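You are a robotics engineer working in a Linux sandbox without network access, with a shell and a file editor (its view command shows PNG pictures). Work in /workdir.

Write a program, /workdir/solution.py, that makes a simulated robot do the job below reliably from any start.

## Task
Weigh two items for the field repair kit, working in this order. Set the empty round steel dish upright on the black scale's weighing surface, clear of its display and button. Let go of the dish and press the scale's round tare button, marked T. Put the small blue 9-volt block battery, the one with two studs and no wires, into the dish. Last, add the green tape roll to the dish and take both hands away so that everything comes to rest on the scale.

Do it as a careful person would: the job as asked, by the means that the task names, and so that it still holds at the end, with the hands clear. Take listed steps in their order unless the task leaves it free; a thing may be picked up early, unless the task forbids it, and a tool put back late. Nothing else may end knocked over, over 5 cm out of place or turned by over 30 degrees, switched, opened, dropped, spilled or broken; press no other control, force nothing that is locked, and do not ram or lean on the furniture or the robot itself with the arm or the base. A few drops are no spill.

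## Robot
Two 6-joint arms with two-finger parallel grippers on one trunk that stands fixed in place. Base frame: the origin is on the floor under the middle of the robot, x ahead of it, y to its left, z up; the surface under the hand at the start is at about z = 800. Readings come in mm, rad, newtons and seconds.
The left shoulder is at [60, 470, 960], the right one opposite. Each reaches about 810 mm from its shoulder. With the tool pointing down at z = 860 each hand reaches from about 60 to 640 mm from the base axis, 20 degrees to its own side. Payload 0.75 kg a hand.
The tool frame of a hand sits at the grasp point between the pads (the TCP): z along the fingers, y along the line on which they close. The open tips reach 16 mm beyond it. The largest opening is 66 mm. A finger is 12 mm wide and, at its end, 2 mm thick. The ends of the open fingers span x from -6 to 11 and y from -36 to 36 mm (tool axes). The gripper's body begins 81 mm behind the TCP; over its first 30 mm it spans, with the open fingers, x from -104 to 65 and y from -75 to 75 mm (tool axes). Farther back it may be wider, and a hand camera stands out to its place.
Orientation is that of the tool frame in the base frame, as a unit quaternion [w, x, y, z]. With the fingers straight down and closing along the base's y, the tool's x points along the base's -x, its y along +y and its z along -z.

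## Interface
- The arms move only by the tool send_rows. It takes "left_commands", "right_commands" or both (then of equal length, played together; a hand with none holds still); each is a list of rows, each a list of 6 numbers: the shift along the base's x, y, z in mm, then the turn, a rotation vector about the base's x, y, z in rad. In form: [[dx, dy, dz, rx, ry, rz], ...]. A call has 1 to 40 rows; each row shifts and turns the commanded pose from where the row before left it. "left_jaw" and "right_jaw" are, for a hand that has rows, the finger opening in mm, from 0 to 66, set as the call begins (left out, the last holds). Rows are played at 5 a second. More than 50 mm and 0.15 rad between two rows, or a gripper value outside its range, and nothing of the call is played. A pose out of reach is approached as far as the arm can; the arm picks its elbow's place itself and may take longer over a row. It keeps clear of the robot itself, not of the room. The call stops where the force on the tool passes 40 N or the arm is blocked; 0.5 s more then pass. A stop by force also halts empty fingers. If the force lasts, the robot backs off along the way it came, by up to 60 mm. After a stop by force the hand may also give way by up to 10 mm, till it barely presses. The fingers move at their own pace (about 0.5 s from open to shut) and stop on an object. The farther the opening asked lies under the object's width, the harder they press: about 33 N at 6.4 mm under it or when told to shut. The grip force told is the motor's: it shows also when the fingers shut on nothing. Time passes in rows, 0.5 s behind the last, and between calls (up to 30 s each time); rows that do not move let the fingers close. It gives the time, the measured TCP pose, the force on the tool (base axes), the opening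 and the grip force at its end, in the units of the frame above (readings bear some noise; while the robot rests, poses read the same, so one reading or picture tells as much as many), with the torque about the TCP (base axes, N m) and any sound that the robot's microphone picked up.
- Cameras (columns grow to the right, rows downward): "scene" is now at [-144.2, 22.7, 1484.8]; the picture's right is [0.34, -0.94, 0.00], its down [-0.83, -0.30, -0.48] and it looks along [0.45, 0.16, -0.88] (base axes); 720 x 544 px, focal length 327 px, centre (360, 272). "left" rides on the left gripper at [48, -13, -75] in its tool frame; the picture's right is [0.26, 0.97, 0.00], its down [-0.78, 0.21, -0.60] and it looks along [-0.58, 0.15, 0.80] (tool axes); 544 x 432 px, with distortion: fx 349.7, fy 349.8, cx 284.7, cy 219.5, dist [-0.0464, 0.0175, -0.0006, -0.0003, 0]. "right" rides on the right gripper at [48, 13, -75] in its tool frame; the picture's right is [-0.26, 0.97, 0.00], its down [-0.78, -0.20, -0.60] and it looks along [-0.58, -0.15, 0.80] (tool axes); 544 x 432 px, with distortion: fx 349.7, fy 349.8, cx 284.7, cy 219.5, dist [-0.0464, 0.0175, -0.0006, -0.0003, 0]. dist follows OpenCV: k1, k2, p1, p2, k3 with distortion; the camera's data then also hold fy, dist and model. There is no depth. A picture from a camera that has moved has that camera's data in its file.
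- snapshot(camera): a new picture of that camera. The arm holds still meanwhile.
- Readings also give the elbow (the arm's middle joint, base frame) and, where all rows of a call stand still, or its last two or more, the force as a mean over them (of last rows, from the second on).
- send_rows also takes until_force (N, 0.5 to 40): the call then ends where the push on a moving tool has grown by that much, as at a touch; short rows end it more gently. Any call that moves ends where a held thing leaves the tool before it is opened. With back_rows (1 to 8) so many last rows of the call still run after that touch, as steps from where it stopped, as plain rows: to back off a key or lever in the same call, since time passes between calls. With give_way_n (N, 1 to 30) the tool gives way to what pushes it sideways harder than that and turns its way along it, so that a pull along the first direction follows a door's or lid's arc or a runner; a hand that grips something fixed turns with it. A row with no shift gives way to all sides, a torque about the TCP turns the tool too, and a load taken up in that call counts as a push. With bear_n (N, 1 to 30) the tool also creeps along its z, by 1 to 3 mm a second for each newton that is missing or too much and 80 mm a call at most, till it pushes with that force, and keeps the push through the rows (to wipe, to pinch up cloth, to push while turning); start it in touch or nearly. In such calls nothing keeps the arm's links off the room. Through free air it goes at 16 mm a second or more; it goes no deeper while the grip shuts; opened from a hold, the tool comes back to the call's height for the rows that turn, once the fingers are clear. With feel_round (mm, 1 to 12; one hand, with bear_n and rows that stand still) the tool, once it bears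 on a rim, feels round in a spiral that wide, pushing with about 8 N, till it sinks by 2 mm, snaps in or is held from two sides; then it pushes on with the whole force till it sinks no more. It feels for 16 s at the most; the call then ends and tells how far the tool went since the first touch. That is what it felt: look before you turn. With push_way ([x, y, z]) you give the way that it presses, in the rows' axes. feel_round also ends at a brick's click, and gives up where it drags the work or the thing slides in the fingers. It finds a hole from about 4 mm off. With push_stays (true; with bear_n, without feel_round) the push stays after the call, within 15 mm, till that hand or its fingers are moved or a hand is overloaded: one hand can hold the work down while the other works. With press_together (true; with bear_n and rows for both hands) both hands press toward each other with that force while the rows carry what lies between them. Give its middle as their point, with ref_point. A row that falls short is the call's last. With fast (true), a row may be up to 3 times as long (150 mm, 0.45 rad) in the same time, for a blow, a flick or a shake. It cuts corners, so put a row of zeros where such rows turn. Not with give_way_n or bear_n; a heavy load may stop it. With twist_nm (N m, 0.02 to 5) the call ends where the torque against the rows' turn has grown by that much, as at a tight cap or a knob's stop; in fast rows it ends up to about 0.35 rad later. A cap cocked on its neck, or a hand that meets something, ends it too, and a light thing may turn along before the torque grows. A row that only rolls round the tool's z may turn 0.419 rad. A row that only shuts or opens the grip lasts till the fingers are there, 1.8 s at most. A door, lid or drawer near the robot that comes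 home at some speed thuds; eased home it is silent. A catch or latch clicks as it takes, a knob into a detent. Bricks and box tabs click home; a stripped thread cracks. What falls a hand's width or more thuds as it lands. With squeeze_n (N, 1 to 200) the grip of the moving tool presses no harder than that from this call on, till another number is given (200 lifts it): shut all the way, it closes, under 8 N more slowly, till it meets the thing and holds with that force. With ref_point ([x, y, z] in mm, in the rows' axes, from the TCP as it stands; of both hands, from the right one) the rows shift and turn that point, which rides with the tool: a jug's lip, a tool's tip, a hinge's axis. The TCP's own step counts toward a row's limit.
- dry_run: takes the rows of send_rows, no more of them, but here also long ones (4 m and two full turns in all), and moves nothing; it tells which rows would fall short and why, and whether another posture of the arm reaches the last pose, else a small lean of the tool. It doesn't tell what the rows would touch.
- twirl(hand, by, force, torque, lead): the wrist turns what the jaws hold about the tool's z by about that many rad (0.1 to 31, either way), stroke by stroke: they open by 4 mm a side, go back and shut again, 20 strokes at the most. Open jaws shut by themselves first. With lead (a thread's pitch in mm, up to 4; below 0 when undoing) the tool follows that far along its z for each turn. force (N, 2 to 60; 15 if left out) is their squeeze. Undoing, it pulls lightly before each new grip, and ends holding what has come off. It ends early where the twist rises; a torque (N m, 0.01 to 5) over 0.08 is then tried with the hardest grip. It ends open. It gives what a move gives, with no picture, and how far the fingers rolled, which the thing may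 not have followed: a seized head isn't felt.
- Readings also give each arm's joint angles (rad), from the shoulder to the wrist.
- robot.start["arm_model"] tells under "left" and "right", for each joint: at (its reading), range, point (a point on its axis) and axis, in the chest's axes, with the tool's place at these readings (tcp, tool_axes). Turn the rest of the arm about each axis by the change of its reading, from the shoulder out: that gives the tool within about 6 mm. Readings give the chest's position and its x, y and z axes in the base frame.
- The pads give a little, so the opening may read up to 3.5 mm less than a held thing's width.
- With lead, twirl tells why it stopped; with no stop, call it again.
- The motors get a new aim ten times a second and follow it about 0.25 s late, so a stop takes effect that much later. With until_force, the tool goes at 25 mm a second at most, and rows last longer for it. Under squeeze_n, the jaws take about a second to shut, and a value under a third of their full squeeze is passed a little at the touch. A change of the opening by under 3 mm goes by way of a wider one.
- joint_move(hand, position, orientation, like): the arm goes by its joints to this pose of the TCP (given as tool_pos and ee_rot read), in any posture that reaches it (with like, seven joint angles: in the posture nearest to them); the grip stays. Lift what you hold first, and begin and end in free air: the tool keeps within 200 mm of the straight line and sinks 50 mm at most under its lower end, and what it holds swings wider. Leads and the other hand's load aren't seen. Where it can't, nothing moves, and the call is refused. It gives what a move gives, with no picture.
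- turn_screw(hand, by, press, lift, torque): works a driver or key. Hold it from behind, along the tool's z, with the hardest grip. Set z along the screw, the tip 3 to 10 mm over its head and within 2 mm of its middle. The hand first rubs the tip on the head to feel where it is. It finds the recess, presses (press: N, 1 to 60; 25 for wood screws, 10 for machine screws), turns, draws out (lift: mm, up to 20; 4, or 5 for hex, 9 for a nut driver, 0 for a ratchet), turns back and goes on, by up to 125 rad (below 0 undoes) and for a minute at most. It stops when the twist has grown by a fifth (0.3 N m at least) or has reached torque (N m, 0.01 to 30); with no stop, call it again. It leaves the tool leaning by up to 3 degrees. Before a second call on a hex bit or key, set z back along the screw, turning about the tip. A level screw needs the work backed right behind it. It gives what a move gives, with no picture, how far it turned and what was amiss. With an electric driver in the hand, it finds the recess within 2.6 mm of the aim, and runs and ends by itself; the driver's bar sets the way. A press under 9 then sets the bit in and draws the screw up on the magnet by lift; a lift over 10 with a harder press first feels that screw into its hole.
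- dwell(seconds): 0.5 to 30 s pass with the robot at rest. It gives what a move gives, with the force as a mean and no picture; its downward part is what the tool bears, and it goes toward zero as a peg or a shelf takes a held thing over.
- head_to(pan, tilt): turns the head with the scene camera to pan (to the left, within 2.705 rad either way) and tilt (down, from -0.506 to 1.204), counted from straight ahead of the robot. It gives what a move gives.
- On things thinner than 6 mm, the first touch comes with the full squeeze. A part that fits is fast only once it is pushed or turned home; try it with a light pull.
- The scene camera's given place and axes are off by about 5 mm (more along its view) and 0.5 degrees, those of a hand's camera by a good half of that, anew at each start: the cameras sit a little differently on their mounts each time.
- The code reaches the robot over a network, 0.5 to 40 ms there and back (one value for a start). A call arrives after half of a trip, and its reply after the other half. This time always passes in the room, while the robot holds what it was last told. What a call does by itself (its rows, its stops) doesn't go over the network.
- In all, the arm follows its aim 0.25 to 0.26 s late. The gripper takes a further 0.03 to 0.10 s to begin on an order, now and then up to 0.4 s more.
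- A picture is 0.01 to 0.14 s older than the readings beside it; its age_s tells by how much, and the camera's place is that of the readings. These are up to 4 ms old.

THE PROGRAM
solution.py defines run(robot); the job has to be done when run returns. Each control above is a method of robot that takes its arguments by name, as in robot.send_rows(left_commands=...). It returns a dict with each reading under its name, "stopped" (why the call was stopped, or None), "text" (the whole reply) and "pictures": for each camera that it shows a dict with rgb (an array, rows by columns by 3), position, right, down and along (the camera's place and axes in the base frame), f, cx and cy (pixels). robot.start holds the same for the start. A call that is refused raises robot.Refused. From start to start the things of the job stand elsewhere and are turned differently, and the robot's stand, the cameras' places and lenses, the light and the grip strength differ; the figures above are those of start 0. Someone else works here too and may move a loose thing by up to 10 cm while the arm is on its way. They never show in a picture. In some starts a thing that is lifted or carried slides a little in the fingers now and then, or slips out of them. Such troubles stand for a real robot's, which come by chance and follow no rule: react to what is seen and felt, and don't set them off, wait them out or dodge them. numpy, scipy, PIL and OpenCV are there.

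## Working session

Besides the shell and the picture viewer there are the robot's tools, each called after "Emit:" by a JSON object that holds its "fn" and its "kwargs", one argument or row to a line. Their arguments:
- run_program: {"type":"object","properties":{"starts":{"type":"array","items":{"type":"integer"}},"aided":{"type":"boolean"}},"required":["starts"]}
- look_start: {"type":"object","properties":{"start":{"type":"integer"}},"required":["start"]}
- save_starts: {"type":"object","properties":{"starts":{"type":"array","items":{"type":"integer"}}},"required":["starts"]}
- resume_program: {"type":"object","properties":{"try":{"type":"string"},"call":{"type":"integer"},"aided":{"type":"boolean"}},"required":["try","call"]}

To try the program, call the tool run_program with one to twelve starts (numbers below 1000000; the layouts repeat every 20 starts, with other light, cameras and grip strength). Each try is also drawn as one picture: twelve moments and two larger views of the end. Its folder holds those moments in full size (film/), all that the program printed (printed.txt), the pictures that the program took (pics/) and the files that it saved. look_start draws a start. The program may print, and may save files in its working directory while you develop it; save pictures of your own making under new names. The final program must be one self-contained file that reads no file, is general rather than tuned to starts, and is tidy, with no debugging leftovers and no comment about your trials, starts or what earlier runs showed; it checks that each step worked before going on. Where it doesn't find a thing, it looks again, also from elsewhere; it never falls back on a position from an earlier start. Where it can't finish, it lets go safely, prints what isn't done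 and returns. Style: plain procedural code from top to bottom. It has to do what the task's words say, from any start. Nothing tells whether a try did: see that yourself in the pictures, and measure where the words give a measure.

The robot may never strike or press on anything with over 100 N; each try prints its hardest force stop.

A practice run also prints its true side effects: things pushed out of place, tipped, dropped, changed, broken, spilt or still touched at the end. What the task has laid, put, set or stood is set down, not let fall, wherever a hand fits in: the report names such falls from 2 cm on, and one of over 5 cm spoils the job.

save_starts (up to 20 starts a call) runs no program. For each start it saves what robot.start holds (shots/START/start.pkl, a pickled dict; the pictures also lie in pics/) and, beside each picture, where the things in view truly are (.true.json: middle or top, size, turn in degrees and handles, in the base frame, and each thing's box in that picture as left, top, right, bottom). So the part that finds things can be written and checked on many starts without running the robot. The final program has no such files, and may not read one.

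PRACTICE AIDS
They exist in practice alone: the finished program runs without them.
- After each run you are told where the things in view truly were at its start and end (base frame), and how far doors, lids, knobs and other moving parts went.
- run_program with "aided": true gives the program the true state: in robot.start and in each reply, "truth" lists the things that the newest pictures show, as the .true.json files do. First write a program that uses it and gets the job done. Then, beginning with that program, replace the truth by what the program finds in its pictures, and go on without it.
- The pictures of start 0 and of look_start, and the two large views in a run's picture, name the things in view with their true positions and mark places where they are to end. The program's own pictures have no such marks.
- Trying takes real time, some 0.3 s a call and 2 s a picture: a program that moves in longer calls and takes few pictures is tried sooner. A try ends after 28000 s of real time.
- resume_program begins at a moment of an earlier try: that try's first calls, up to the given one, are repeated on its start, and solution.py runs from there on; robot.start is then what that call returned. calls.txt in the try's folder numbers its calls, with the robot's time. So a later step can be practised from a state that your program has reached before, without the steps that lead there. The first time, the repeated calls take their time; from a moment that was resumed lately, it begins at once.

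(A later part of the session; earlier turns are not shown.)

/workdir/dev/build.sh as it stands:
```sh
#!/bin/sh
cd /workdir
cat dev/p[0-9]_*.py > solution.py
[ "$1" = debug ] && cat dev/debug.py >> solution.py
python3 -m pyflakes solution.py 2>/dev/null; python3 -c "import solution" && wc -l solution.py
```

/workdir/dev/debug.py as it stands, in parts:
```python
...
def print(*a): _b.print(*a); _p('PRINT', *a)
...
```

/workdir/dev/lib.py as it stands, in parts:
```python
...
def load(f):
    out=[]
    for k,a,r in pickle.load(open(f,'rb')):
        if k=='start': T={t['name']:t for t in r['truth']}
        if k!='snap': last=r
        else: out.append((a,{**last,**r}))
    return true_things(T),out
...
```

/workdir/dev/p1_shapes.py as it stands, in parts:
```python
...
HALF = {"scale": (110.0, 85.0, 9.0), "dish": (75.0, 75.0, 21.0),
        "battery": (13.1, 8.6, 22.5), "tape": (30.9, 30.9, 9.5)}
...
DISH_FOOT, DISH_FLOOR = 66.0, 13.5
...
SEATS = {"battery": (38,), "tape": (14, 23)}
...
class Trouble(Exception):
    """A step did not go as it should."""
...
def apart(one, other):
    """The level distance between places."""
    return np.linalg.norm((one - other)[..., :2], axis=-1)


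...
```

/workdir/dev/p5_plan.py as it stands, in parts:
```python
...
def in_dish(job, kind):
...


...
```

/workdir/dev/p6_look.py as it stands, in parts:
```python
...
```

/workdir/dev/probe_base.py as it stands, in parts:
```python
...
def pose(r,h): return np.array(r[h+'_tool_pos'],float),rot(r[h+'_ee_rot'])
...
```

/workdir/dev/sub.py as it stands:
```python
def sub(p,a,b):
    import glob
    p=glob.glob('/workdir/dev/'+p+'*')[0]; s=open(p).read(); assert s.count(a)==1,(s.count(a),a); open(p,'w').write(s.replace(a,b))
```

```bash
    """Go straight to a pose, then make up for the joints' friction till within `slack` of it."""
    pace = pace or (16 if job.arms[hand].held else 36)
    for _ in range(5):
        before = miss(job, hand, goal)
        if before < slack:
            return
        send(job, hand, rows_to(job, hand, goal, pace))
        if miss(job, hand, goal) > max(0.8 * before, 30):
            raise Trouble(f"the {hand} arm is held up")


def within_reach(job, hand, pose, pivot=None):
    """The pose, leaned about the pivot (or the TCP) no more than it takes for the arm to reach it."""
    pivot = pose[0] if pivot is None else pivot
    for _ in range(40):
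        offset = wrist_offset(hand, corrected(job, hand, pose, -1))
        if np.linalg.norm(offset) < REACH + 8:
            break
        lean = turn(0.02 * unit(np.cross(offset, UP)))
        pose = pivot + lean @ (pose[0] - pivot), lean @ pose[1]
    return pose


def at_height(pose, height):
    return raised(pose, height - pose[0][2])


def rise(job, hand, height, slack=8.0):
    tool = tool_pose(job, hand)
    if tool[0][2] < height:
        move(job, hand, within_reach(job, hand, at_height(tool, height)), slack)


def park(job, hand, spot=PARKING[0]):
    """Take an empty hand up and out to its own side, clear of the work and of the head's view."""
    rise(job, hand, TRAVEL)
    move(job, hand, tool_at(hand, spot * [1, side_of(hand), 1]), slack=30)
    set_jaw(job, hand, OPEN)


def travel(job, hand, goal):
    """Take an empty hand to a pose by way of a height that is clear of all things."""
    park(job, HANDS[hand == "left"])
    rise(job, hand, TRAVEL)
    if goal[0][2] < TRAVEL:
        move(job, hand, within_reach(job, hand, at_height(goal, TRAVEL)), slack=15)
    move(job, hand, goal, slack=10)


E
cat > dev/p5_plan.py <<'E'
# ---------------------------------------------------------------- planning

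def gaps(thing, points):
    """How far points are from a thing; for the dish, from its wall."""
    x, y, z = np.moveaxis(apply(inverse(thing.pose), points), -1, 0)
    half = thing.half
    if thing.kind == "dish":
        sideways = np.abs(np.hypot(x, y) - np.interp(z, DISH_WALL[1], DISH_WALL[0])) - 2
    elif thing.kind == "tape":
        sideways = np.hypot(x, y) - half[0]
    else:
        sideways = np.maximum(np.abs(x) - half[0], np.abs(y) - half[1])
    return np.maximum(sideways, np.abs(z) - half[2])


def room(points, obstacles):
    """The least gap between a set of points (or each of several sets) and the obstacles."""
    return np.min([gaps(thing, points).min(-1) for thing in obstacles] + [np.full(points.shape[:-2], 99.0)], 0)


def swept(poses, points):
    """A body's points at each of these poses."""
    return points @ np.swapaxes(poses[1], 1, 2) + poses[0][:, None]


def crowding(poses, points, obstacles, wanted):
    """A cost for each of these poses of a body, by how far its room falls short of what is wanted."""
    gap = room(swept(poses, points), obstacles)
    return np.where(gap < 1, np.inf, (np.maximum(wanted - gap, 0) / 5) ** 2)


def gripper(hand, opening):
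    """Points on the fingers, their rail, the camera and the gripper's body, in the tool frame."""
    def plate(xs, ys, z):
        return np.array(list(product(np.linspace(*xs), np.linspace(*ys), [z])))

    camera = -13 * side_of(hand)
    return np.vstack([finger(side, opening, np.arange(0, 71, 7)).reshape(-1, 3) for side in (-1, 1)]
                     + [plate((-25, 25, 3), (-75, 75, 9), -70), plate((-104, 65, 9), (-75, 75, 8), -81),
                        plate((36, 62, 3), (camera - 14, camera + 14, 3), -64)])


def strain(job, hand, tools):
    """A cost for each of these tool poses, by how far the arm stretches and the wrist rolls above it."""
    offset = wrist_offset(hand, corrected(job, hand, raised(tools, 40), -1))
    reach, roll = np.linalg.norm(offset, axis=1), attitude(hand, tools)[1]
    possible = (reach < REACH) & (np.linalg.norm(offset[:, :2], axis=1) > 150) & (np.abs(roll) < 2.6)
    return np.where(possible, (np.maximum(reach - 520, 0) / 40) ** 2 + 0.3 * roll ** 2, np.inf)


def grips(thing):
    """The ways to hold a thing: the tool's pose in its frame, and the openings before, in and after the hold."""
    half = thing.half
    if thing.kind == "dish":
        holds = [([0, -DISH_PINCH, half[2] - 23], turn([DISH_FLARE, 0, 0]), (40, 4, 40))]
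    elif thing.kind == "tape":
        width = half[0] - TAPE_HOLE
        holds = [([0, width / 2 - half[0], 3.5 - half[2]], np.eye(3), (36, width, 28))]
    else:
        holds = [([0, 0, max(half[2] - 26, 3.5 - half[2])], yawed(yaw), (width + 32, width, width + 14))
                 for yaw, width in ((0, 2 * half[1]), (np.pi / 2, 2 * half[0])) if width < 30]
    ways = []
    for (tips, axes, openings), side, tilt in product(holds, (0, np.pi), np.radians(range(-30, 31, 6))):
        axes = axes @ yawed(side) @ turn([0, tilt, 0]) @ DOWN
        place = tips - axes @ [2.7, 0, TIP] + 4.8 * abs(tilt) * UP
        ways.append(SimpleNamespace(pose=(place, axes), before=openings[0], width=openings[1], after=openings[2],
                                    cost=(tilt / 0.25) ** 2 + openings[1] / 30))
    return sorted(ways, key=lambda way: way.cost)


def spots_at(places, axes=np.eye(3), count=24):
    """Poses for a thing at these places, turned about its own z in equal steps, each with a cost."""
    turns = axes @ yawed(np.arange(count) * 2 * np.pi / count)
    return SimpleNamespace(poses=(np.repeat(places, count, 0), np.tile(turns, (len(places), 1, 1))),
                           costs=np.zeros(len(places) * count))


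def others(job, kind):
    return [thing for name, thing in job.things.items() if name != kind]


def pan_middle(job):
    return apply(job.things["scale"].pose, PAN)


def on_pan(job, tolerance):
    return apart(job.things["dish"].pose[0], pan_middle(job)) < tolerance


def in_dish(job, kind):
    return (kind in SEATS and kind in job.things
            and apart(job.things[kind].pose[0], job.things["dish"].pose[0]) < DISH_FOOT)


def final_spots(job, kind):
    """Where a thing may end: the dish amid the pan, the others round the middle of the dish's floor."""
    thing, dish = job.things[kind], job.things["dish"]
    if kind == "dish":
        return spots_at([pan_middle(job) + thing.half[2] * UP])
    height = DISH_FLOOR - dish.half[2] + thing.half[2]
    spots = spots_at(dish.pose[0] + np.vstack([circle(radius, height)[::6] for radius in SEATS[kind]]))
    inside = [other for other in others(job, kind) if in_dish(job, other.kind)]
    outline = np.vstack(faces(thing))[::2]
    spots.costs += crowding(spots.poses, outline, inside, 16) + crowding(spots.poses, outline, [dish], 9)
    return spots


def relay_spots(job, kind):
    """The free places beside the scale that both hands reach most easily."""
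    feet = grid(300, 20, [BENCH - job.things["scale"].pose[0][2]])
    feet = apply(job.things["scale"].pose, feet[np.abs(feet[:, 0]) <= 120])
    stretch = np.max([apart(feet, shoulder) for shoulder in SHOULDER.values()], axis=0)
    thing = job.things[kind]
    patch = np.vstack([circle(share * (thing.half[0] + 25), 0) for share in (0.1, 0.4, 0.7, 1)])
    free = (foot for foot in feet[np.argsort(stretch)]
            if room(foot + patch + 15 * UP, others(job, kind)) > 12 and is_bare(job.scene, foot + patch))
    return spots_at(np.reshape(list(islice(free, 2)), (-1, 3)) + thing.half[2] * UP)


def cheapest(job, hand, kind, hold, opening, spots, limit=np.inf):
    """The cost and the pose of the spot that suits the hand best, with a thing in this hold."""
    tools = chain(spots.poses, hold)
    costs = spots.costs + strain(job, hand, tools) if len(spots.costs) else spots.costs
    fair = costs < limit
    if not fair.any():
        return np.inf, None
    foot = spots.poses[0][0, 2] - job.things[kind].half[2]
    obstacles = [thing for thing in others(job, kind) if top_of(thing) > foot + 8]
    costs[fair] += crowding((tools[0][fair], tools[1][fair]), gripper(hand, opening), obstacles, 16)
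    best = np.where(fair, costs, np.inf).argmin()
    return costs[best], (spots.poses[0][best], spots.poses[1][best])


def plan(job, hands, kind, find_spots):
    """The hand, the grip and the tool's pose that suit best to take a thing to one of its spots."""
    thing, spots, best = job.things[kind], find_spots(job, kind), SimpleNamespace(cost=np.inf)
    sources = spots_at([thing.pose[0]], thing.pose[1], 2 if kind == "battery" else 24)
    for grip, hand in product(grips(thing), hands):
        limit = best.cost - grip.cost
        taking, source = cheapest(job, hand, kind, grip.pose, grip.before, sources, limit)
        if taking < limit:
            leaving, spot = cheapest(job, hand, kind, grip.pose, grip.after, spots, limit - taking)
            if taking + leaving < limit:
                best = SimpleNamespace(cost=grip.cost + taking + leaving, hand=hand, grip=grip, spot=spot,
                                       tool=chain(source, grip.pose), find_spots=find_spots)
    return best


def choose_way(job, kind):
    """The plan to take a thing to its place, or first to where the other hand gets at it, if that is easier."""
    direct, relay = plan(job, HANDS, kind, final_spots), plan(job, HANDS, kind, relay_spots)
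    if relay.cost < direct.cost:
        later = SimpleNamespace(arms=job.arms, things={**job.things, kind: moved(job.things[kind], relay.spot)})
        if relay.cost + plan(later, HANDS, kind, final_spots).cost + 2.5 < direct.cost:
            return relay
    return direct


E
cat > dev/p6_look.py <<'E'
# ---------------------------------------------------------------- measuring from the hands

def find_mount(arm, view, opening):
    """Tell from the open fingertips where a camera sits; `view` is given in its tool's frame."""
    origin, shifts = (np.zeros(3), np.eye(3)), grid(8, 1, range(-8, 9, 2))
    start = shifts[match(view, slopes(view, 2.5), trace_fingers(view, origin, opening), shifts).argmax()]
    tips = fit(view, lambda pose: trace_fingers(view, pose, opening), origin,
               (4, 4, 4, 1e-5, 1e-5, 1e-5), start, (6, 4, 3, 2))
    if tips.quality > max(arm.mount_quality, 0.75):
        arm.mount, arm.mount_quality = (view.pose[0] - tips.pose[0], view.pose[1]), tips.quality


def hand_view(job, hand):
    """A new picture from a hand's camera, without the fingers."""
    arm, opening, tool = job.arms[hand], jaw_width(job, hand), tool_pose(job, hand)
    view = make_view(job.robot.snapshot(camera=hand)["pictures"][hand])
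    view.pose = chain(inverse(read_pose(job, hand)), view.pose)
    arm.mount = arm.mount or view.pose
    if arm.mount_quality < 0.9 and opening > OPEN - 3:
        find_mount(arm, view, opening)
    view.pose = chain(tool, arm.mount)
    return hidden(view, [apply(tool, finger(side, opening).reshape(-1, 3)) for side in (-1, 1)])


def clear_view(job, view, kind):
    """The view without the things that stand in front of this one."""
    taller = [thing for thing in others(job, kind) if top_of(thing) > top_of(job.things[kind]) + 3]
    return hidden(view, [body(thing) for thing in taller if thing.kind != "dish" or not in_dish(job, kind)])


def measure(job, view, guesses, reach, spread):
    """Fit a thing to a hand's view, within reach of the guesses."""
    kind = guesses[0].kind
    shifts = grid(reach, 2.5 if reach > 15 else 1.25, np.unique(np.round([-spread[2], 0, spread[2]])))
    seen = sight(clear_view(job, view, kind), guesses, shifts, spread)
    if seen.shown < 0.15 or seen.quality < 0.45:
        raise Trouble(f"the {kind} is not where it was")
    return seen


def look(job, hand, kind, close=False):
    """Measure a resting thing. Its height and level, which are known, correct the arm's readings.

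    The scale, and the dish on it, are landmarks: their place corrects the readings as well."""
    arm, thing, view = job.arms[hand], job.things[kind], hand_view(job, hand)
    if close:
        seen = measure(job, view, [thing], 10, CLOSE_SPREAD[kind])
    elif kind == "scale":
        guesses = [moved(thing, (thing.pose[0], yawed(yaw) @ thing.pose[1])) for yaw in (-0.08, 0, 0.08)]
        seen = measure(job, view, guesses, 40, SPREAD[kind])
    else:
        seen = measure(job, view, postures(job.things, kind, thing.pose[0]), 35, SPREAD[kind])
    rest, tool = (thing if kind == "scale" else seen.guess).pose, tool_pose(job, hand)
    if rest[1][2, 2] < 0.999:
        job.things[kind] = moved(seen, seen.pose)
        return view
    twist = turn_of(rest[1] @ seen.pose[1].T) if kind == "scale" else np.cross(seen.pose[1][:, 2], rest[1][:, 2])
    place = tool[0] + turn(twist) @ (seen.pose[0] - tool[0])
    shift = rest[0] - place
    if kind != "scale" and not (kind == "dish" and on_pan(job, 30)):
        shift[:2] = 0
    arm.shift, arm.twist = arm.shift + shift, arm.twist + arm_plane(hand, tool).T @ twist
    job.things[kind] = moved(seen, (place + shift, turn(twist) @ seen.pose[1]))
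    view.pose = chain(tool_pose(job, hand), arm.mount)
    return view


def lookout(job, hand, kind, axes):
    """A tool pose, turned about like this, from which a thing shows whole and clear of the fingers."""
    middle = job.things[kind].pose[0]
    return within_reach(job, hand, (middle - axes @ np.multiply(LOOKOUT[kind], [1, side_of(hand), 1]), axes), middle)


def view_scale(job, hand):
    """Look down along the scale with an empty hand, which sets that arm's readings right."""
    heading = azimuth(job.things["scale"].pose[1][:, 0]) - 0.25 * side_of(hand)
    travel(job, hand, lookout(job, hand, "scale", yawed(heading) @ DOWN))
    view = look(job, hand, "scale")
    job.checked = hand
    return view


def view_contents(job, view):
    """Measure the dish on the scale, and what shows in it."""
    dish = job.things["dish"]
    level = moved(dish, (np.r_[dish.pose[0][:2], top_of(job.things["scale"]) + dish.half[2]], np.eye(3)))
    dish = job.things["dish"] = moved(dish, measure(job, view, [level], 25, SLIDING).pose)
    for kind in SEATS:
        if in_dish(job, kind):
            shifts = grid(55, 2.5)
            seen = sight(clear_view(job, view, kind), postures(job.things, kind, dish.pose[0]),
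                         shifts[apart(shifts, 0) < 56], SPREAD["battery"])
            if seen.score > 0.3:
                job.things[kind] = moved(seen, seen.pose)


def check_hold(job, hand):
    """See that a thing is still held. For the dish, measure how its rim sits in the fingers."""
    arm = job.arms[hand]
    if not holds(job, hand):
        raise Trouble(f"the {arm.held} is not in the fingers")
    if arm.held == "dish":
        seen = sight(hand_view(job, hand), [job.things["dish"]], grid(8, 1), (6, 6) + SLIDING[2:],
                     windows=(10, 8, 6, 4, 3, 2))
        if seen.shown > 0.08 and seen.quality > 0.7:
            arm.hold = chain(inverse(seen.pose), tool_pose(job, hand))


def holds(job, hand):
    """Whether the fingers stand as wide apart as the thing that they should hold."""
    width = job.arms[hand].grip.width
    return max(width - 4, 1.2) < jaw_width(job, hand) < width + 3


def check_dish(job, hand):
    """With a thing in the hand above the dish, see that the dish still stands there."""
    dish, view = job.things["dish"], hand_view(job, hand)
    seen = sight(hidden(view, [body(job.things[job.arms[hand].held])]), [dish], grid(20, 2.5), SLIDING)
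    if seen.shown > 0.12 and (seen.quality < 0.5 or apart(seen.pose[0], dish.pose[0]) > 16):
        raise Trouble("the dish is not where it was")


def survey(job, needed):
    """Park the hands and find the things with the scene camera, from other angles if need be.

    A thing that lies in the dish may be hidden by its wall."""
    missing, job.checked = list(HALF), None
    for spot, (pan, tilt) in product(PARKING, HEAD_AIMS):
        for hand in HANDS:
            park(job, hand, spot)
            if job.arms[hand].mount_quality < 0.9:
                hand_view(job, hand)
        job.reading = job.robot.head_to(pan=pan, tilt=tilt)
        job.scene = make_view(job.robot.snapshot(camera="scene")["pictures"]["scene"])
        for kind in list(missing):
            seen = search(job.scene, job.things, kind)
            if seen:
                job.things[kind] = moved(seen, seen.pose)
                missing.remove(kind)
            elif kind not in SEATS:
                break
        if all(in_dish(job, kind) for kind in missing if kind in needed):
            return
    lost = next(kind for kind in missing if kind in needed and not in_dish(job, kind))
    job.things.pop(lost, None)
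    raise Trouble(f"the {lost} is nowhere to be seen")


E
cat > dev/p7_job.py <<'E'
# ---------------------------------------------------------------- the steps

def feasible(way, kind):
    if way.cost == np.inf:
        raise Trouble(f"there is no way to grasp the {kind} and put it down")
    return way


def pick(job, kind, way):
    """Measure a thing from ever nearer till it stays put, take hold of it and lift it a little."""
    hand, arm = way.hand, job.arms[way.hand]
    travel(job, hand, lookout(job, hand, kind, way.tool[1]))
    look(job, hand, kind)
    way = feasible(plan(job, [hand], kind, way.find_spots), kind)
    hold = chain(inverse(job.things[kind].pose), way.tool)
    tops = [top_of(job.things[name]) for name in ([kind, "dish"] if in_dish(job, kind) else [kind])]
    hover = max(tops) + TIP + 14
    move(job, hand, within_reach(job, hand, at_height(way.tool, hover + 35)), slack=10)
    set_jaw(job, hand, way.grip.before)
    for _ in range(5):
        before = job.things[kind].pose
        move(job, hand, at_height(chain(before, hold), hover), slack=4)
        look(job, hand, kind, close=True)
        if apart(job.things[kind].pose[0], before[0]) < 3:
            break
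    else:
        raise Trouble(f"the {kind} does not stay put")
    grasp = chain(job.things[kind].pose, hold)
    move(job, hand, at_height(grasp, hover - 5), slack=2.5, pace=10)
    move(job, hand, raised(grasp, 6), slack=4, pace=10)
    move(job, hand, grasp, slack=2, pace=10)
    set_jaw(job, hand, 0)
    arm.grip, arm.origin = way.grip, tool_pose(job, hand)
    if not holds(job, hand):
        set_jaw(job, hand, way.grip.before)
        raise Trouble(f"the fingers missed the {kind}")
    arm.held, arm.hold = kind, chain(inverse(job.things[kind].pose), arm.origin)
    move(job, hand, raised(grasp, CLEARANCE), pace=8)


def carry(job, hand, goal):
    """Bring a held thing to above a pose of the tool, just high enough to clear what lies on the way."""
    arm, thing = job.arms[hand], job.things[job.arms[hand].held]
    points = np.vstack([apply(inverse(arm.hold), np.vstack(faces(thing))), gripper(hand, jaw_width(job, hand))])
    clearance = CLEARANCE + 0.08 * thing.half[0]
    start = tool_pose(job, hand)
    places, axes = route(hand, start, goal, 24)
    height = start[0][2]
    for leg in [slice(0, 13), slice(12, 25)] if apart(start[0], goal[0]) > 260 else [slice(0, 25)]:
        cloud = swept((places[leg] * [1, 1, 0], axes[leg]), points).reshape(-1, 3)
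        height = max(height, BENCH + clearance - cloud[:, 2].min())
        while room(cloud + height * UP, others(job, thing.kind)) < clearance:
            height += 2
        rise(job, hand, height, slack=5)
        move(job, hand, at_height((places[leg][-1], axes[leg][-1]), height), slack=5)


def let_go(job, hand, floor):
    """Lower a held thing till it rests, with the tool no lower than `floor`, and open the fingers."""
    arm = job.arms[hand]
    for _ in range(12):
        height = tool_pose(job, hand)[0][2]
        send(job, hand, [[0.0] * 6] * 8, bear_n=3, push_way=[0, 0, -1])
        if not floor < tool_pose(job, hand)[0][2] < height - 2:
            break
    arm.held = None
    set_jaw(job, hand, arm.grip.after)
    rise(job, hand, TRAVEL)


def set_down(job, hand, goal):
    move(job, hand, at_height(goal, tool_pose(job, hand)[0][2]), slack=2.5)
    move(job, hand, raised(goal, 10), slack=3.5, pace=8)
    let_go(job, hand, goal[0][2] - 6)


def bring(job, kind):
    """Take a thing to its place, or to a place on the way from which the other hand goes on."""
    way = feasible(choose_way(job, kind), kind)
    hand, arm = way.hand, job.arms[way.hand]
    if job.checked != hand:
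        view_scale(job, hand)
    pick(job, kind, way)
    cost, spot = cheapest(job, hand, kind, arm.hold, arm.grip.after, way.find_spots(job, kind))
    if cost == np.inf:
        raise Trouble(f"there is no room for the {kind}")
    carry(job, hand, chain(spot, arm.hold))
    check_hold(job, hand)
    if in_dish(job, kind):
        check_dish(job, hand)
    set_down(job, hand, chain(spot, arm.hold))


def press_tare(job):
    """Press the button with the shut fingertips, a little harder each time."""
    hand, button = job.checked, apply(job.things["scale"].pose, BUTTON)
    axes = tool_at(hand, button)[1]
    touch = button - axes @ [2.7, 0, TIP], axes
    move(job, hand, raised(touch, 90), slack=10)
    move(job, hand, raised(touch, 45), slack=4)
    look(job, hand, "scale", close=True)
    set_jaw(job, hand, 0)
    move(job, hand, raised(touch, 10), slack=2, pace=8)
    send(job, hand, [[0.0, 0.0, -2.5, 0.0, 0.0, 0.0]] * 10, until_force=min(8 + 4 * job.presses, 20))
    job.presses += 1


def next_step(job):
    """Look at how things stand, and name the first step that is not done, or None."""
    survey(job, HALF)
    if not on_pan(job, 30):
        return "dish"
    button = apply(job.things["scale"].pose, BUTTON)
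    view = view_scale(job, min(HANDS, key=lambda hand: apart(button, SHOULDER[hand])))
    view_contents(job, view)
    glyphs = glyph_count(view, job.things["scale"])
    if not on_pan(job, 18 if job.tared else 10):
        return "dish"
    job.tared = job.tared or (job.presses > 0 and glyphs == 2)
    if not job.tared:
        return "tare"
    if in_dish(job, "battery") and glyphs == 2:
        del job.things["battery"]
        raise Trouble("the scale shows no weight for the battery")
    if in_dish(job, "battery") and in_dish(job, "tape"):
        return None
    if in_dish(job, "battery") and final_spots(job, "tape").costs.min() < 6:
        return "tape"
    return "battery"


def recover(job):
    """After trouble, put back a thing that is still held, or else set it down where it is."""
    for hand, arm in job.arms.items():
        if not arm.held:
            continue
        try:
            send(job, hand, [[0.0] * 6] * 3)
            if jaw_width(job, hand) > 1.2:
                carry(job, hand, arm.origin)
                set_down(job, hand, arm.origin)
        except Trouble as trouble:
            print(f"While putting the {arm.held} back: {trouble}")
        if arm.held and jaw_width(job, hand) > 1.2:
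            let_go(job, hand, BENCH)
        arm.held = None


def run(robot):
    arms = {hand: SimpleNamespace(shift=np.zeros(3), twist=np.zeros(3), mount=None, mount_quality=0.0,
                                  held=None, hold=None, grip=None, origin=None) for hand in HANDS}
    job = SimpleNamespace(robot=robot, reading=robot.start, arms=arms, things={}, scene=None,
                          checked=None, presses=0, tared=False)
    step, tries = "dish", dict.fromkeys(STEPS, 0)
    while step and tries[step] < 8:
        try:
            recover(job)
            step = next_step(job)
            if step == "tare":
                press_tare(job)
            elif step:
                bring(job, step)
        except Trouble as trouble:
            print(f"Trying again, as {trouble}.")
        if step:
            tries[step] += 1
    try:
        recover(job)
        for hand in HANDS:
            park(job, hand)
    except Trouble as trouble:
        print(f"The hands are not clear, as {trouble}.")
    if step:
        print("Not done:", "; ".join(list(STEPS.values())[list(STEPS).index(step):]))
E
python3 - <<'E'
s=open('/workdir/dev/debug.py').read()
s=s.replace(" {out['text'][:300] if 'bear_n' in kw else ''}","")
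s=s.replace("for _n in ('survey', 'pick', 'put', 'carry', 'tare', 'inspect', 'look', 'look_in_hand', 'bring', 'park', 'recover'):","for _n in ('survey', 'pick', 'set_down', 'carry', 'press_tare', 'view_scale', 'look', 'check_hold', 'check_dish', 'bring', 'next_step', 'choose_way', 'let_go'):")
s=s.replace("""        if name == 'survey': _p('   ', {k: (t.pose[0].round(), t.half) for k, t in job.things.items()})""","""        if name == 'survey':
            tr = lambda k: (_D.truth or {}).get(_NAMES[k])
            _p('   scene', *[f"{k[:2]}{t.pose[0].round().astype(int)}" + (f"e{(t.pose[0] - tr(k)['centre']).round().astype(int)}" if tr(k) else '') + ('' if t.half[2] == HALF[k][2] else 'lying') + f"s{_D.sc.get(k, 0):.2f}" for k, t in job.things.items()])
        if name == 'next_step': _p('STEP', out, 't', job.reading['time_s'])
        if name == 'choose_way' and out.cost < np.inf: _p('WAY', a[0], out.hand, out.find_spots.__name__, f'c{out.cost:.1f} lean{np.degrees(np.linalg.norm(attitude(out.hand, out.tool)[0])):.0f}', out.spot[0].round())
        if name == 'let_go':
            t = (_D.truth or {})""")
s=s.replace("_run = run","""_D.sc = {}
_search = search
def search(view, things, kind):
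    out = _search(view, things, kind); _D.sc[kind] = out.score if out else -1
    return out
_gc = glyph_count
def glyph_count(view, scale):
    out = _gc(view, scale); _p('GLYPHS', out); return out
_run = run""")
open('/workdir/dev/debug.py','w').write(s)
E
cat > dev/t_plan.py <<'E'
exec(open('/workdir/dev/lib.py').read())
import time
def is_bare(v,p): return p[:,0].min()>215 and p[:,0].max()<560
def desc(p):
    if not np.isfinite(p.cost): return 'NONE'
    l,r=attitude(p.hand,p.tool)
    return f'{p.hand[0]} c{p.cost:.1f} t{np.degrees(np.linalg.norm(l)):.0f} r{np.degrees(r):.0f}'
for i in (range(20) if len(sys.argv)<2 else map(int,sys.argv[1:])):
    T=true_things(json.load(open(f'shots/{i}/pics/000_scene.true.json'))['things'])
    job=SimpleNamespace(things=T,scene=None,arms={h:SimpleNamespace(shift=np.zeros(3),twist=np.zeros(3)) for h in HANDS})
    o=f'{i:2d} {T["scale"].pose[0][:2]}'; t0=time.time()
    for k in ('dish','battery','tape'):
        o+=f' | {k[:2]}'
        for n in range(3):
            p=choose_way(job,k); o+=' '+desc(p)
            if not np.isfinite(p.cost): break
            T[k]=moved(T[k],p.spot)
            if p.find_spots is final_spots:
                tool=chain(p.spot,p.grip.pose); o+=f' g{room(apply(tool,gripper(p.hand,p.grip.after)),[t for t in others(job,k) if t is not T["scale"]]):.0f}'; break
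            o+=f' ->{p.spot[0][:2].round().astype(int)}'
    print(o,'%.1fs'%(time.time()-t0),flush=True)
E
dev/build.sh debug && python3 dev/t_plan.py
```

```text
1167 solution.py
 0 [ 380. -100.] | di l c1.2 t19 r-7 g99 | ba l c0.7 t0 r39 ->[280  40] r c1.9 t12 r57 g17 | ta l c0.5 t0 r1 ->[300  60] r c1.9 t12 r24 g14 1.3s
 1 [ 380. -150.] | di r c0.2 t18 r-31 g99 | ba l c0.8 t0 r-50 ->[260  10] r c1.0 t0 r52 g16 | ta l c0.5 t0 r1 ->[280  10] r c0.7 t0 r22 g16 0.9s
 2 [ 430. -150.] | di l c0.2 t18 r22 ->[330  50] r c0.2 t18 r31 g99 | ba l c1.1 t6 r-59 ->[310  10] r c1.5 t6 r59 g14 | ta l c0.6 t0 r13 ->[310  10] r c0.8 t6 r10 g14 1.3s
 3 [380. -50.] | di l c0.4 t18 r-2 g99 | ba l c2.9 t12 r45 g12 | ta l c0.5 t0 r5 ->[300 110] r c3.8 t18 r23 g15 1.0s
 4 [ 380. -150.] | di r c0.3 t18 r39 g99 | ba l c0.9 t0 r56 ->[260  10] r c1.0 t0 r52 g16 | ta l c0.5 t0 r5 ->[280  10] r c0.7 t0 r22 g16 0.9s
 5 [ 380. -150.] | di r c0.2 t18 r34 g99 | ba l c0.9 t0 r-11 ->[260  10] r c0.9 t0 r-37 g16 | ta l c0.5 t0 r-0 ->[280  10] r c0.7 t0 r22 g16 0.9s
 6 [430. -50.] | di l c0.8 t18 r-3 g64 | ba l c4.8 t18 r55 g11 | ta l c0.5 t0 r-3 ->[310 110] r c4.2 t18 r24 g15 1.1s
 7 [ 380. -100.] | di r c0.7 t18 r70 g88 | ba l c0.9 t0 r22 ->[280  40] r c1.6 t12 r-39 g17 | ta l c0.5 t0 r-3 ->[300  60] r c1.9 t12 r24 g14 1.3s
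 8 [ 380. -100.] | di l c1.2 t19 r2 g99 | ba l c0.7 t0 r43 ->[280  40] r c1.9 t12 r57 g17 | ta l c0.5 t0 r-2 ->[280  60] r c1.6 t6 r37 g16 1.3s
 9 [380. -50.] | di l c0.4 t18 r-5 g99 | ba l c3.3 t12 r77 g12 | ta l c0.5 t0 r-2 ->[300 110] r c3.8 t18 r23 g15 1.1s
10 [ 380. -100.] | di r c0.6 t18 r-67 g99 | ba l c0.6 t0 r-24 ->[280  40] r c1.9 t12 r57 g17 | ta l c0.5 t0 r4 ->[300  60] r c1.9 t12 r24 g14 1.3s
11 [ 380. -100.] | di r c0.9 t18 r79 g99 | ba l c0.6 t0 r-10 ->[280  40] r c1.9 t12 r57 g17 | ta l c0.5 t0 r4 ->[280  60] r c1.6 t6 r37 g16 1.3s
12 [ 380. -100.] | di r c0.8 t18 r-78 g99 | ba l c0.9 t0 r-9 ->[280  40] r c1.6 t12 r-39 g17 | ta l c0.5 t0 r-1 ->[280  60] r c1.6 t6 r37 g16 1.3s
13 [ 380. -200.] | di r c0.1 t18 r5 g99 | ba l c0.6 t0 r5 ->[260   0] r c0.9 t0 r53 g16 | ta l c0.8 t6 r-24 ->[300   0] r c0.7 t0 r25 g16 0.9s
14 [ 380. -100.] | di l c1.2 t19 r3 g99 | ba l c0.9 t0 r-0 ->[280  40] r c1.6 t12 r-39 g17 | ta l c0.5 t0 r-4 ->[280  60] r c1.6 t6 r37 g16 1.2s
15 [380. -50.] | di l c0.4 t18 r1 g99 | ba l c3.2 t12 r76 g12 | ta l c0.5 t0 r2 ->[280 110] r c3.4 t18 r21 g15 1.1s
16 [430. -50.] | di l c0.8 t18 r1 g99 | ba l c5.0 t18 r73 g11 | ta l c0.5 t0 r-20 ->[310 110] r c4.2 t18 r24 g15 1.1s
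17 [380. -50.] | di l c0.4 t18 r5 g99 | ba l c3.1 t12 r62 g12 | ta l c0.5 t0 r2 ->[300 110] r c3.8 t18 r23 g15 1.1s
18 [ 380. -150.] | di r c0.3 t18 r43 g99 | ba l c0.7 t0 r36 ->[260  10] r c1.0 t0 r52 g16 | ta l c0.5 t0 r-5 ->[280  10] r c0.7 t0 r22 g16 0.9s
19 [ 430. -100.] | di l c2.5 t19 r-18 g57 | ba l c0.9 t0 r16 ->[310  40] r c2.2 t6 r-35 g14 | ta l c0.5 t0 r0 ->[330  60] r c2.5 t12 r27 g13 1.4s
```

```bash
cd /workdir; python3 - <<'E'
exec(open('dev/sub.py').read())
sub('p5_','np.abs(feet[:, 0]) <= 120','np.abs(feet[:, 0]) < 101')
sub('p6_','def survey(job, needed):','def survey(job):')
sub('p6_','''        if all(in_dish(job, kind) for kind in missing if kind in needed):
            return
    lost = next(kind for kind in missing if kind in needed and not in_dish(job, kind))
    job.things.pop(lost, None)
    raise Trouble(f"the {lost} is nowhere to be seen")''','''        lost = [kind for kind in missing if not in_dish(job, kind)]
        if not lost:
            return
    job.things.pop(lost[0], None)
    raise Trouble(f"the {lost[0]} is nowhere to be seen")''')
sub('p5_','''    return (kind in SEATS and kind in job.things
            and apart(job.things[kind].pose[0], job.things["dish"].pose[0]) < DISH_FOOT)''','''    return (kind in SEATS and {kind, "dish"} <= set(job.things)
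            and apart(job.things[kind].pose[0], job.things["dish"].pose[0]) < DISH_FOOT)''')
sub('p7_','survey(job, HALF)','survey(job)')
E
cat > dev/short.sh <<'E'
#!/bin/sh
grep -v '^  #\|^PARK\|^LOOK\|^CARRY\|^VIEW_\|^PICK\|^BRING\|^SURVEY\|^NEXT_\|^CHOOSE\|^SET_D\|^LET_\|^CHECK\|^PRESS' $1/debug.txt | sed 's/ half\[13.1  8.6 22.5\]//; s/ half\[110.  85.   9.\]//; s/ half\[75. 75. 21.\]//; s/ half\[30.9 30.9  9.5\]//; s/ p\[[^]]*\]//; s/ mount.*//; s/array//g; s/ true \[[^]]*\]//; s/ tilt 0//; s/  */ /g; s/\[ /[/g; s/ \]/]/g' | tr '\n' '~' | sed 's/~ arm shift/ ->/g' | tr '~' '\n' | cut -c1-190
E
dev/build.sh debug
```

```text
1167 solution.py
```

Emit:
{"fn": "run_program", "kwargs": {
  "starts": [2,3],
  "aided": true
}}

```text
start 2: the program ran to its end; ended at 156 s after 68 calls; force stops 0; side effects: none; picture: runs/008_start2/film.png
truly, at the start (base frame, mm): parts dish middle [480.0, 94.0, 821.0], turned -67.0 degrees; parts scale pan top [448.0, -150.0, 818.0], turned -90.0 degrees; parts scale tare button middle [344.0, -205.0, 819.0], slid to -0.0 (shut 0.0, open 2.0); block battery middle [385.0, 300.0, 824.0], turned 96.0 degrees; insulating tape middle [528.0, 245.0, 809.0], turned -100.0 degrees; parts scale middle [430.0, -150.0, 809.0], turned -90.0 degrees; M3 screw middle [615.0, 486.0, 803.0], turned -160.0 degrees; clear balance plug middle [716.0, 76.0, 848.0], turned -151.0 degrees; M3 screw middle [649.0, 509.0, 803.0], turned -50.0 degrees; black sleeved pack cable middle [704.0, 38.0, 834.0]; red balance lead middle [721.0, 50.0, 845.0]; black shrink sleeve middle [695.0, 480.0, 802.0], turned 10.0 degrees; LED strip offcut middle [694.0, 38.0, 804.0]
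truly, at the end (base frame, mm): parts dish middle [480.0, 94.0, 821.0], turned -67.0 degrees; parts scale pan top [448.0, -150.0, 818.0], turned -90.0 degrees; parts scale tare button middle [344.0, -205.0, 819.0], slid to -0.0 (shut 0.0, open 2.0); block battery middle [385.0, 300.0, 824.0], turned 96.0 degrees; insulating tape middle [528.0, 245.0, 809.0], turned -100.0 degrees; bare spare frame middle [635.0, -604.0, 801.0], turned -70.0 degrees; flux brush middle [629.0, 600.0, 805.0], turned -10.0 degrees; purple pasted board middle [615.0, 715.0, 806.0], turned -98.0 degrees; bare spare frame middle [634.0, -730.0, 801.0], turned -20.0 degrees; sponge middle [350.0, 950.0, 816.0]
truly, parts that move: parts scale tare button slides from 0 (shut) to 2 (open) mm: -0 at the start, -0 to -0 on the way, -0 at the end
Trying again, as the right arm is held up.
Trying again, as the right arm is held up.
Trying again, as the right arm is held up.
Trying again, as the right arm is held up.
Trying again, as the right arm is held up.
Trying again, as the right arm is held up.
Trying again, as the right arm is held up.
Trying again, as the right arm is held up.
Not done: set the dish on the scale; tare the scale; put the battery into the dish; add the tape roll
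END calls 68 cpu 56

start 3: the program ran to its end; ended at 259 s after 164 calls; force stops 0; side effects: none; picture: runs/008_start3/film.png
truly, at the start (base frame, mm): parts dish middle [405.0, 147.0, 821.0], turned 74.0 degrees; parts scale pan top [398.0, -50.0, 818.0], turned -90.0 degrees; parts scale tare button middle [294.0, -105.0, 819.0], slid to -0.0 (shut 0.0, open 2.0); block battery middle [325.0, 417.0, 824.0], turned 27.0 degrees; insulating tape middle [409.0, 370.0, 809.0], turned 105.0 degrees; parts scale middle [380.0, -50.0, 809.0], turned -90.0 degrees; black shrink sleeve middle [645.0, 580.0, 802.0], turned 10.0 degrees; red battery plug middle [658.0, 41.0, 846.0], turned 162.0 degrees; clear balance plug middle [666.0, 176.0, 848.0], turned -151.0 degrees; flux brush middle [580.0, 700.0, 805.0], turned -10.0 degrees; black pack lead middle [674.0, 97.0, 851.0]; purple battery pack middle [669.0, 104.0, 843.0], turned -88.0 degrees; red pack lead middle [675.0, 97.0, 852.0]; black sleeved pack cable middle [654.0, 137.0, 834.0]; red encoder power wire middle [738.0, 353.0, 814.0]; red shrink sleeve middle [670.0, 620.0, 802.0], turned -25.0 degrees
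truly, at the end (base frame, mm): parts dish middle [404.0, -45.0, 839.0], turned 104.0 degrees; parts scale pan top [398.0, -50.0, 818.0], turned -90.0 degrees; parts scale tare button middle [294.0, -105.0, 819.0], slid to -0.0 (shut 0.0, open 2.0); block battery middle [390.0, -11.0, 856.0], turned -60.0 degrees; insulating tape middle [415.0, -69.0, 841.0], turned 23.0 degrees; bare spare frame middle [585.0, -504.0, 801.0], turned -70.0 degrees; bare spare frame middle [584.0, -630.0, 801.0], turned -20.0 degrees; flux brush middle [580.0, 700.0, 805.0], turned -10.0 degrees; purple pasted board middle [565.0, 815.0, 806.0], turned -98.0 degrees
truly, parts that move: parts scale tare button slides from 0 (shut) to 2 (open) mm: -0 at the start, -0 to 2 on the way, -0 at the end
END calls 164 cpu 45
```

```bash
cd /workdir; head -22 runs/008_start2/debug.txt | cut -c1-200; echo; dev/short.sh runs/008_start3
```

```text
NEXT_STEP
SURVEY
  #1 t2.4 l n9 d[-82.9 291.7   1.2] got[-81.1 290.9   2.1] p[301.8, 559.2, 1030.9] F[7.2, 1.9, -0.3] w66.1 g0.0   
  #3 t6.0 r n14 d[  22.  -477.9  -54.2] got[  18.1 -476.7  -49.2] p[296.1, -558.8, 1035.0] F[-8.5, 3.1, -4.9] w65.8 g0.1   
   scene sc[ 418 -152  808]s0.79 di[467  91 821]e[-13  -3   0]s0.80 ba[376 301 822]e[-9  1 -2]s0.61 ta[515 242 809]e[-13  -3   0]s0.66
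STEP dish t 7.4
BRING dish
CHOOSE_WAY dish
WAY dish right final_spots c2.4 lean19 [ 436. -152.  838.]
VIEW_SCALE right
  #7 t23.6 r n12 d[ -3.  407.4  18.5] got[ -1.3 402.6  16.2] p[295.6, -157.9, 1051.2] F[-8.3, -11.2, -6.2] w65.8 g0.0   
LOOK right scale
SEE 1 #8 right scale p[ 426.8 -138.2  802.5] d[ 9.2 14.2 -6. ] r[0.5 0.4 1.6] half[110.  85.   9.] s0.83 q0.98 v0.95 true [430.0, -150.0, 809.0] tilt 0 err[-3.2 11.8 -6.5]
   arm shift [-11.2  -8.5   5.3] twist [-0.6  0.2 -1.6] mount [ 47.7  11.8 -80.3] 1.00
PICK dish .
  #9 t26.5 r n8 d[ 81.3 242.3 -72.4] got[ 80.9 241.9 -76.6] p[376.5, 84.0, 974.6] F[-12.0, -22.6, -4.1] w65.8 g0.0   
LOOK right dish
SEE 2 #10 right dish p[470.4  89.7 825.6] d[ 3.8 -1.2  4.6] r[ 0.4 -1.1 -0. ] half[75. 75. 21.] s0.88 q0.98 v0.93 true [480.0, 94.0, 821.0] tilt 0 err[-9.6 -4.3  4.6]
   arm shift [-11.2  -8.5   3. ] twist [ 0.2  1.1 -1.6] mount [ 47.7  11.8 -80.3] 1.00
  #11 t28.2 r n23 d[ 51.3 -36.6 -69. ] got[  7.5  -3.6 -10.3] p[384.0, 80.4, 964.3] F[-7.1, -11.0, -0.9] w65.8 g0.1   
PRINT Trying again, as the right arm is held up.
NEXT_STEP

 scene sc[383 -42 809]s0.74 di[410 157 821]e[5 10 0]s0.86 ba[330 432 822]e[5 15 -2]s0.70 ta[413 383 809]e[4 13 0]s0.80
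STEP dish t 7.0
WAY dish left final_spots c0.4 lean18 [401. -42. 839.]
SEE 1 #8 left scale d[-0.6 11.7 -7.8] r[1.6 0.8 -1.4] s0.82 q0.99 v1.00 err[2.9 19.9 -8.3] -> [-1.6 2.4 5.5] twist [0.2 -1.8 -3.2]
SEE 2 #10 left dish d[-8.7 -4.9 2.] r[0.2 -0.1 0.] s0.85 q0.93 v1.00 err[-3.7 5. 2.] -> [-1.6 2.4 3.3] twist [-0.1 -1.8 -3.2]
SEE 3 #16 left dish d[2.7 -2.1 0.] r[-0. -0. -0.] s0.67 q0.98 v0.33 err[-1.3 2.2 0.] -> [-1.6 2.4 3.3] twist [-0.1 -1.8 -3.2]
SEE 4 #17 left dish d[0.6 0.2 0.] r[-0. -0. -0.] s0.68 q1.00 v0.34 err[-0.7 2.4 0.] -> [-1.6 2.4 3.3] twist [-0.1 -1.8 -3.2]
SEE 5 #31 left dish d[-1. -0.2 -0.] r[-0. 0. 0.] s0.37 q0.86 v0.10 tilt 2 err[-0.4 4.1 0.5]
 scene sc[383 -42 809]s0.68 di[409 -33 839]e[5 12 0]s0.76 ba[329 431 822]e[4 14 -2]s0.71 ta[413 383 809]e[4 13 0]s0.80
SEE 6 #43 right scale d[3.5 -16. -2.3] r[-0.9 -1.3 -0.9] s0.74 q1.00 v0.78 err[6.8 -7.7 -2.8] -> [2. 9.9 5.3] twist [1.6 -0.3 0.9]
SEE 7 #43 right dish d[-1.5 -3.6 0.] r[-0. -0. -0.] s0.94 q0.91 v1.00 err[4. 8.8 -0.5]
GLYPHS 4
STEP tare t 65.7
SEE 8 #47 right scale d[0.3 3.7 0.] r[0. 0. 0.] s0.70 q0.86 v0.46 err[3.7 11.9 -0.5] -> [1.7 6.2 5.3] twist [1.6 -0.3 0.9]
 scene sc[383 -42 809]s0.68 di[410 -33 839]e[6 12 0]s0.77 ba[329 431 822]e[4 14 -2]s0.71 ta[413 383 809]e[4 13 0]s0.80
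SEE 9 #59 right scale d[0.4 -3.9 0.] r[-0.6 -0.1 0.] s0.80 q1.00 v0.78 err[3.7 4.4 -0.5] -> [1.5 7.8 5.4] twist [1.9 -0.8 0.9]
SEE 10 #59 right dish d[-1.7 -3.9 0.] r[0. -0. -0.] s0.93 q0.95 v1.00 err[3.8 8.5 -0.5]
GLYPHS 2
STEP battery t 91.1
WAY battery left final_spots c3.1 lean12 [389. -4. 854.]
SEE 11 #62 left scale d[-0.6 0.6 -2.5] r[0.2 0.4 0.2] s0.78 q1.00 v0.71 err[2.6 8.9 -3.] -> [-2.6 3.2 4.7] twist [0.2 -2.1 -3.4]
SEE 12 #64 left battery d[-1.6 -5.8 -0.] r[-0. -0. -3.] s0.55 q0.77 v1.00 err[2.8 8.4 -1.5] -> [-2.6 3.2 4.7] twist [0.2 -2.1 -3.4]
SEE 13 #68 left battery d[-2. -2.1 -0.] r[0. -0. 0.3] s0.67 q0.91 v1.00 err[0.8 6.3 -1.5] -> [-2.6 3.2 4.7] twist [0.2 -2.1 -3.4]
SEE 14 #81 left dish d[-4.9 -5.3 0.] r[0. 0. 0.] s0.61 q0.90 v0.29 err[-1.1 3.2 -0.5]
 scene sc[383 -42 809]s0.67 di[410 -32 839]e[6 13 0]s0.75 ba[402 -3 854]e[12 8 -2]s0.57 ta[413 383 809]e[4 13 0]s0.80
SEE 15 #95 right scale d[-0.6 -0.3 -0.3] r[0.3 0.4 -0.1] s0.82 q1.00 v0.73 err[2.9 8. -0.8] -> [0.6 9.2 4.9] twist [1.4 -0.6 1.]
SEE 16 #95 right dish d[-1.6 -3.9 0.] r[0. -0. -0.] s0.93 q0.86 v1.00 err[4.1 8.8 -0.5]
SEE 17 #95 right battery d[-12.9 33.9 -0.] r[-0. -0. 0.1] s0.45 q0.62 v1.00 err[5.2 8.8 -2.5]
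GLYPHS 3
STEP tape t 149.6
WAY tape left relay_spots c0.5 lean0 [303. 118. 809.]
SEE 18 #98 left scale d[0.3 -0.6 -0.1] r[-0.1 0.1 -0.1] s0.80 q1.00 v0.71 err[3.7 7.8 -0.6] -> [-3.3 3.1 4.6] twist [0.3 -2.1 -3.3]
SEE 19 #100 left tape d[-5.9 -7.4 3.3] r[0. -0. -0.] s0.78 q1.00 v1.00 err[-1.8 5.2 3.8] -> [-3.3 3.1 1.3] twist [0.3 -2.1 -3.3]
SEE 20 #105 left tape d[-0.4 -0.4 0.2] r[0. -0. -0.] s0.65 q0.97 v0.76 err[-2.3 4.8 0.7] -> [-3.3 3.1 1.1] twist [0.3 -2.1 -3.3]
 scene sc[383 -42 809]s0.68 di[410 -32 839]e[6 13 0]s0.76 ba[396 -1 854]e[6 10 -2]s0.47 ta[306 120 809]e[4 10 0]s0.85
SEE 21 #127 right scale d[0.3 0.4 0.] r[0.3 -0.2 -0.1] s0.82 q1.00 v0.72 err[3.7 8.8 -0.5] -> [1.3 9.9 5.4] twist [1.5 -0.3 1.1]
SEE 22 #127 right dish d[-1.6 -3.5 0.] r[0. -0. -0.] s0.93 q0.92 v1.00 err[4. 9.1 -0.5]
SEE 23 #127 right battery d[-13.1 33.8 -0.] r[-0. -0. 0.8] s0.49 q0.69 v1.00 err[4.9 8.9 -2.5]
GLYPHS 3
STEP tape t 202.9
WAY tape right final_spots c4.2 lean18 [420. -56. 841.]
SEE 24 #129 right tape d[-3.3 1.8 2.1] r[0. -0. 0.] s0.82 q0.99 v1.00 err[0.8 11.5 2.6] -> [1.3 9.9 3.3] twist [1.5 -0.3 1.1]
SEE 25 #135 right tape d[0.4 0. 1.2] r[-0. -0. 0.] s0.58 q0.92 v0.76 err[1.2 11.5 1.7] -> [1.3 9.9 2.1] twist [1.5 -0.3 1.1]
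SEE 26 #150 right dish d[-3.5 2. 0.] r[0. 0. -0.] s0.47 q0.93 v0.21 err[0.6 11.1 -0.5]
 scene sc[383 -42 809]s0.68 di[409 -33 839]e[5 12 0]s0.75 ba[400 -3 854]e[10 8 -2]s0.53 ta[422 -62 840]e[7 7 -1]s0.71
SEE 27 #163 right scale d[-0.7 0.2 -4.3] r[-0.3 0.6 0.2] s0.81 q1.00 v0.71 err[2.7 8.5 -4.8] -> [-0.7 8.8 5.] twist [1.1 -0.8 0.9]
SEE 28 #163 right dish d[-1.9 -3. 0.] r[0. -0. -0.] s0.93 q0.64 v1.00 err[3.6 9.3 -0.5]
SEE 29 #163 right battery d[6.6 29.8 0.] r[0. -0. -2.] half[22.5 8.6 13.1] s0.49 q0.66 v1.00 err[24.2 5.1 -11.9]
SEE 30 #163 right tape d[13.4 -25.2 0.] r[-0. -0. 2.] s0.85 q1.00 v0.89 err[6. 8.1 -0.5]
GLYPHS 3
STEP None t 253.5
PRINT END calls 164 cpu 45
```

```bash
cd /workdir; python3 - <<'E'
import pickle,numpy as np
np.set_printoptions(suppress=True,precision=2,linewidth=200)
log=pickle.load(open('/workdir/runs/008_start2/log.pkl','rb'))
for c,n,a,r in log:
    if n=='send_rows' and c in (9,11): 
        print(c,r['stopped'],[l for l in r['text'].split('\n') if not l.startswith('left')]); print(np.array(a['right_commands'])[[0,-1]])
print(r.keys() if n!='sight' else '')
E
python3 - <<'E'
import pickle
st=pickle.load(open('/workdir/shots/2/start.pkl','rb'))
print(st['arm_model']['right'])
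E
```

```text
9 None ['time_s: 26.5', 'right_tool_pos: [376.5, 84.0, 974.6]', 'right_ee_rot: [0.092, 0.211, 0.952, 0.2]', 'right_force: [-12.0, -22.6, -4.1]', 'right_torque: [-0.29, 0.24, 0.02]', 'right_gripper_width: 65.8', 'right_grip_force: 0.0', 'right_joint angles: [1.072, 0.787, 0.0, 0.7, -0.068, 1.218, 1.518]', 'right_elbow: [183.7, -244.8, 1129.0]', "right joints allow a turn about the tool's z of: [1.396, -4.538]", 'chest position: [0.1, -0.0, 960.0]', 'chest axes: [[1.0, 0.0, 0.0], [0.0, 1.0, 0.0], [0.0, 0.0, 1.0]]', 'head pan, tilt: [0.201, 0.948]']
[[10.16 30.28 -9.05  0.06  0.   -0.09]
 [10.16 30.28 -9.05  0.05 -0.03 -0.09]]
11 None ['time_s: 28.2', 'right_tool_pos: [384.0, 80.4, 964.3]', 'right_ee_rot: [0.049, 0.009, 0.985, 0.162]', 'right_force: [-7.1, -11.0, -0.9]', 'right_torque: [0.18, -0.2, -0.07]', 'right_gripper_width: 65.8', 'right_grip_force: 0.1', 'right_joint angles: [1.012, 1.016, 0.0, 0.267, 0.086, 1.529, 1.038]', 'right_elbow: [213.4, -226.9, 1066.0]', 'right hand out of reach, approached as far as the arm can: row 4 (row 4: the arm is stretched; short by 3.0 mm and 0.07 rad)', "right joints allow a turn about the tool's z of: [1.92, -4.014]", 'chest position: [0.1, -0.0, 960.0]', 'chest axes: [[1.0, 0.0, 0.0], [0.0, 1.0, 0.0], [0.0, 0.0, 1.0]]', 'head pan, tilt: [0.201, 0.948]']
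[[ 2.23 -1.59 -3.   -0.03  0.01  0.12]
 [ 2.23 -1.59 -3.    0.02 -0.02  0.12]]
dict_keys(['stopped', 'text', 'time_s', 'left_tool_pos', 'left_ee_rot', 'left_force', 'left_torque', 'left_gripper_width', 'left_grip_force', 'left_joint angles', 'left_elbow', 'right_tool_pos', 'right_ee_rot', 'right_force', 'right_torque', 'right_gripper_width', 'right_grip_force', 'right_joint angles', 'right_elbow', "right joints allow a turn about the tool's z of", 'chest position', 'chest axes', 'head pan, tilt', 'truth'])
{'at': [1.05872, 0.3283, 0.0, 1.04423, 0.00052, 1.78058, 1.05732], 'range': [[-3.05433, 3.05433], [-1.81514, 1.22173], [0.0, 0.0], [0.03491, 3.10669], [-3.05433, 3.05433], [-1.8326, 2.19911], [-3.05433, 3.05433]], 'point': [[60.0, -470.0, -48.0], [60.0, -470.0, 0.0], [60.0, -470.0, 0.0], [135.0, -336.5, 264.8], [231.1, -165.6, 304.2], [279.1, -80.2, 323.9], [278.5, -81.2, 219.1]], 'axis': [[0.0, 0.0, 1.0], [-0.8717, 0.49, 0.0], [0.0, 0.0, 0.0], [-0.8717, 0.49, 0.0], [0.4804, 0.8546, 0.197], [-0.8718, 0.4899, 0.0005], [-0.0061, -0.0098, -0.9999]], 'slides': [False, False, False, False, False, False, False], 'tcp': [278.0, -82.1, 124.1], 'tool_axes': [[-1.0, -0.0007, 0.0053], [-0.0007, 1.0, -0.0098], [-0.0053, -0.0098, -0.9999]]}
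```

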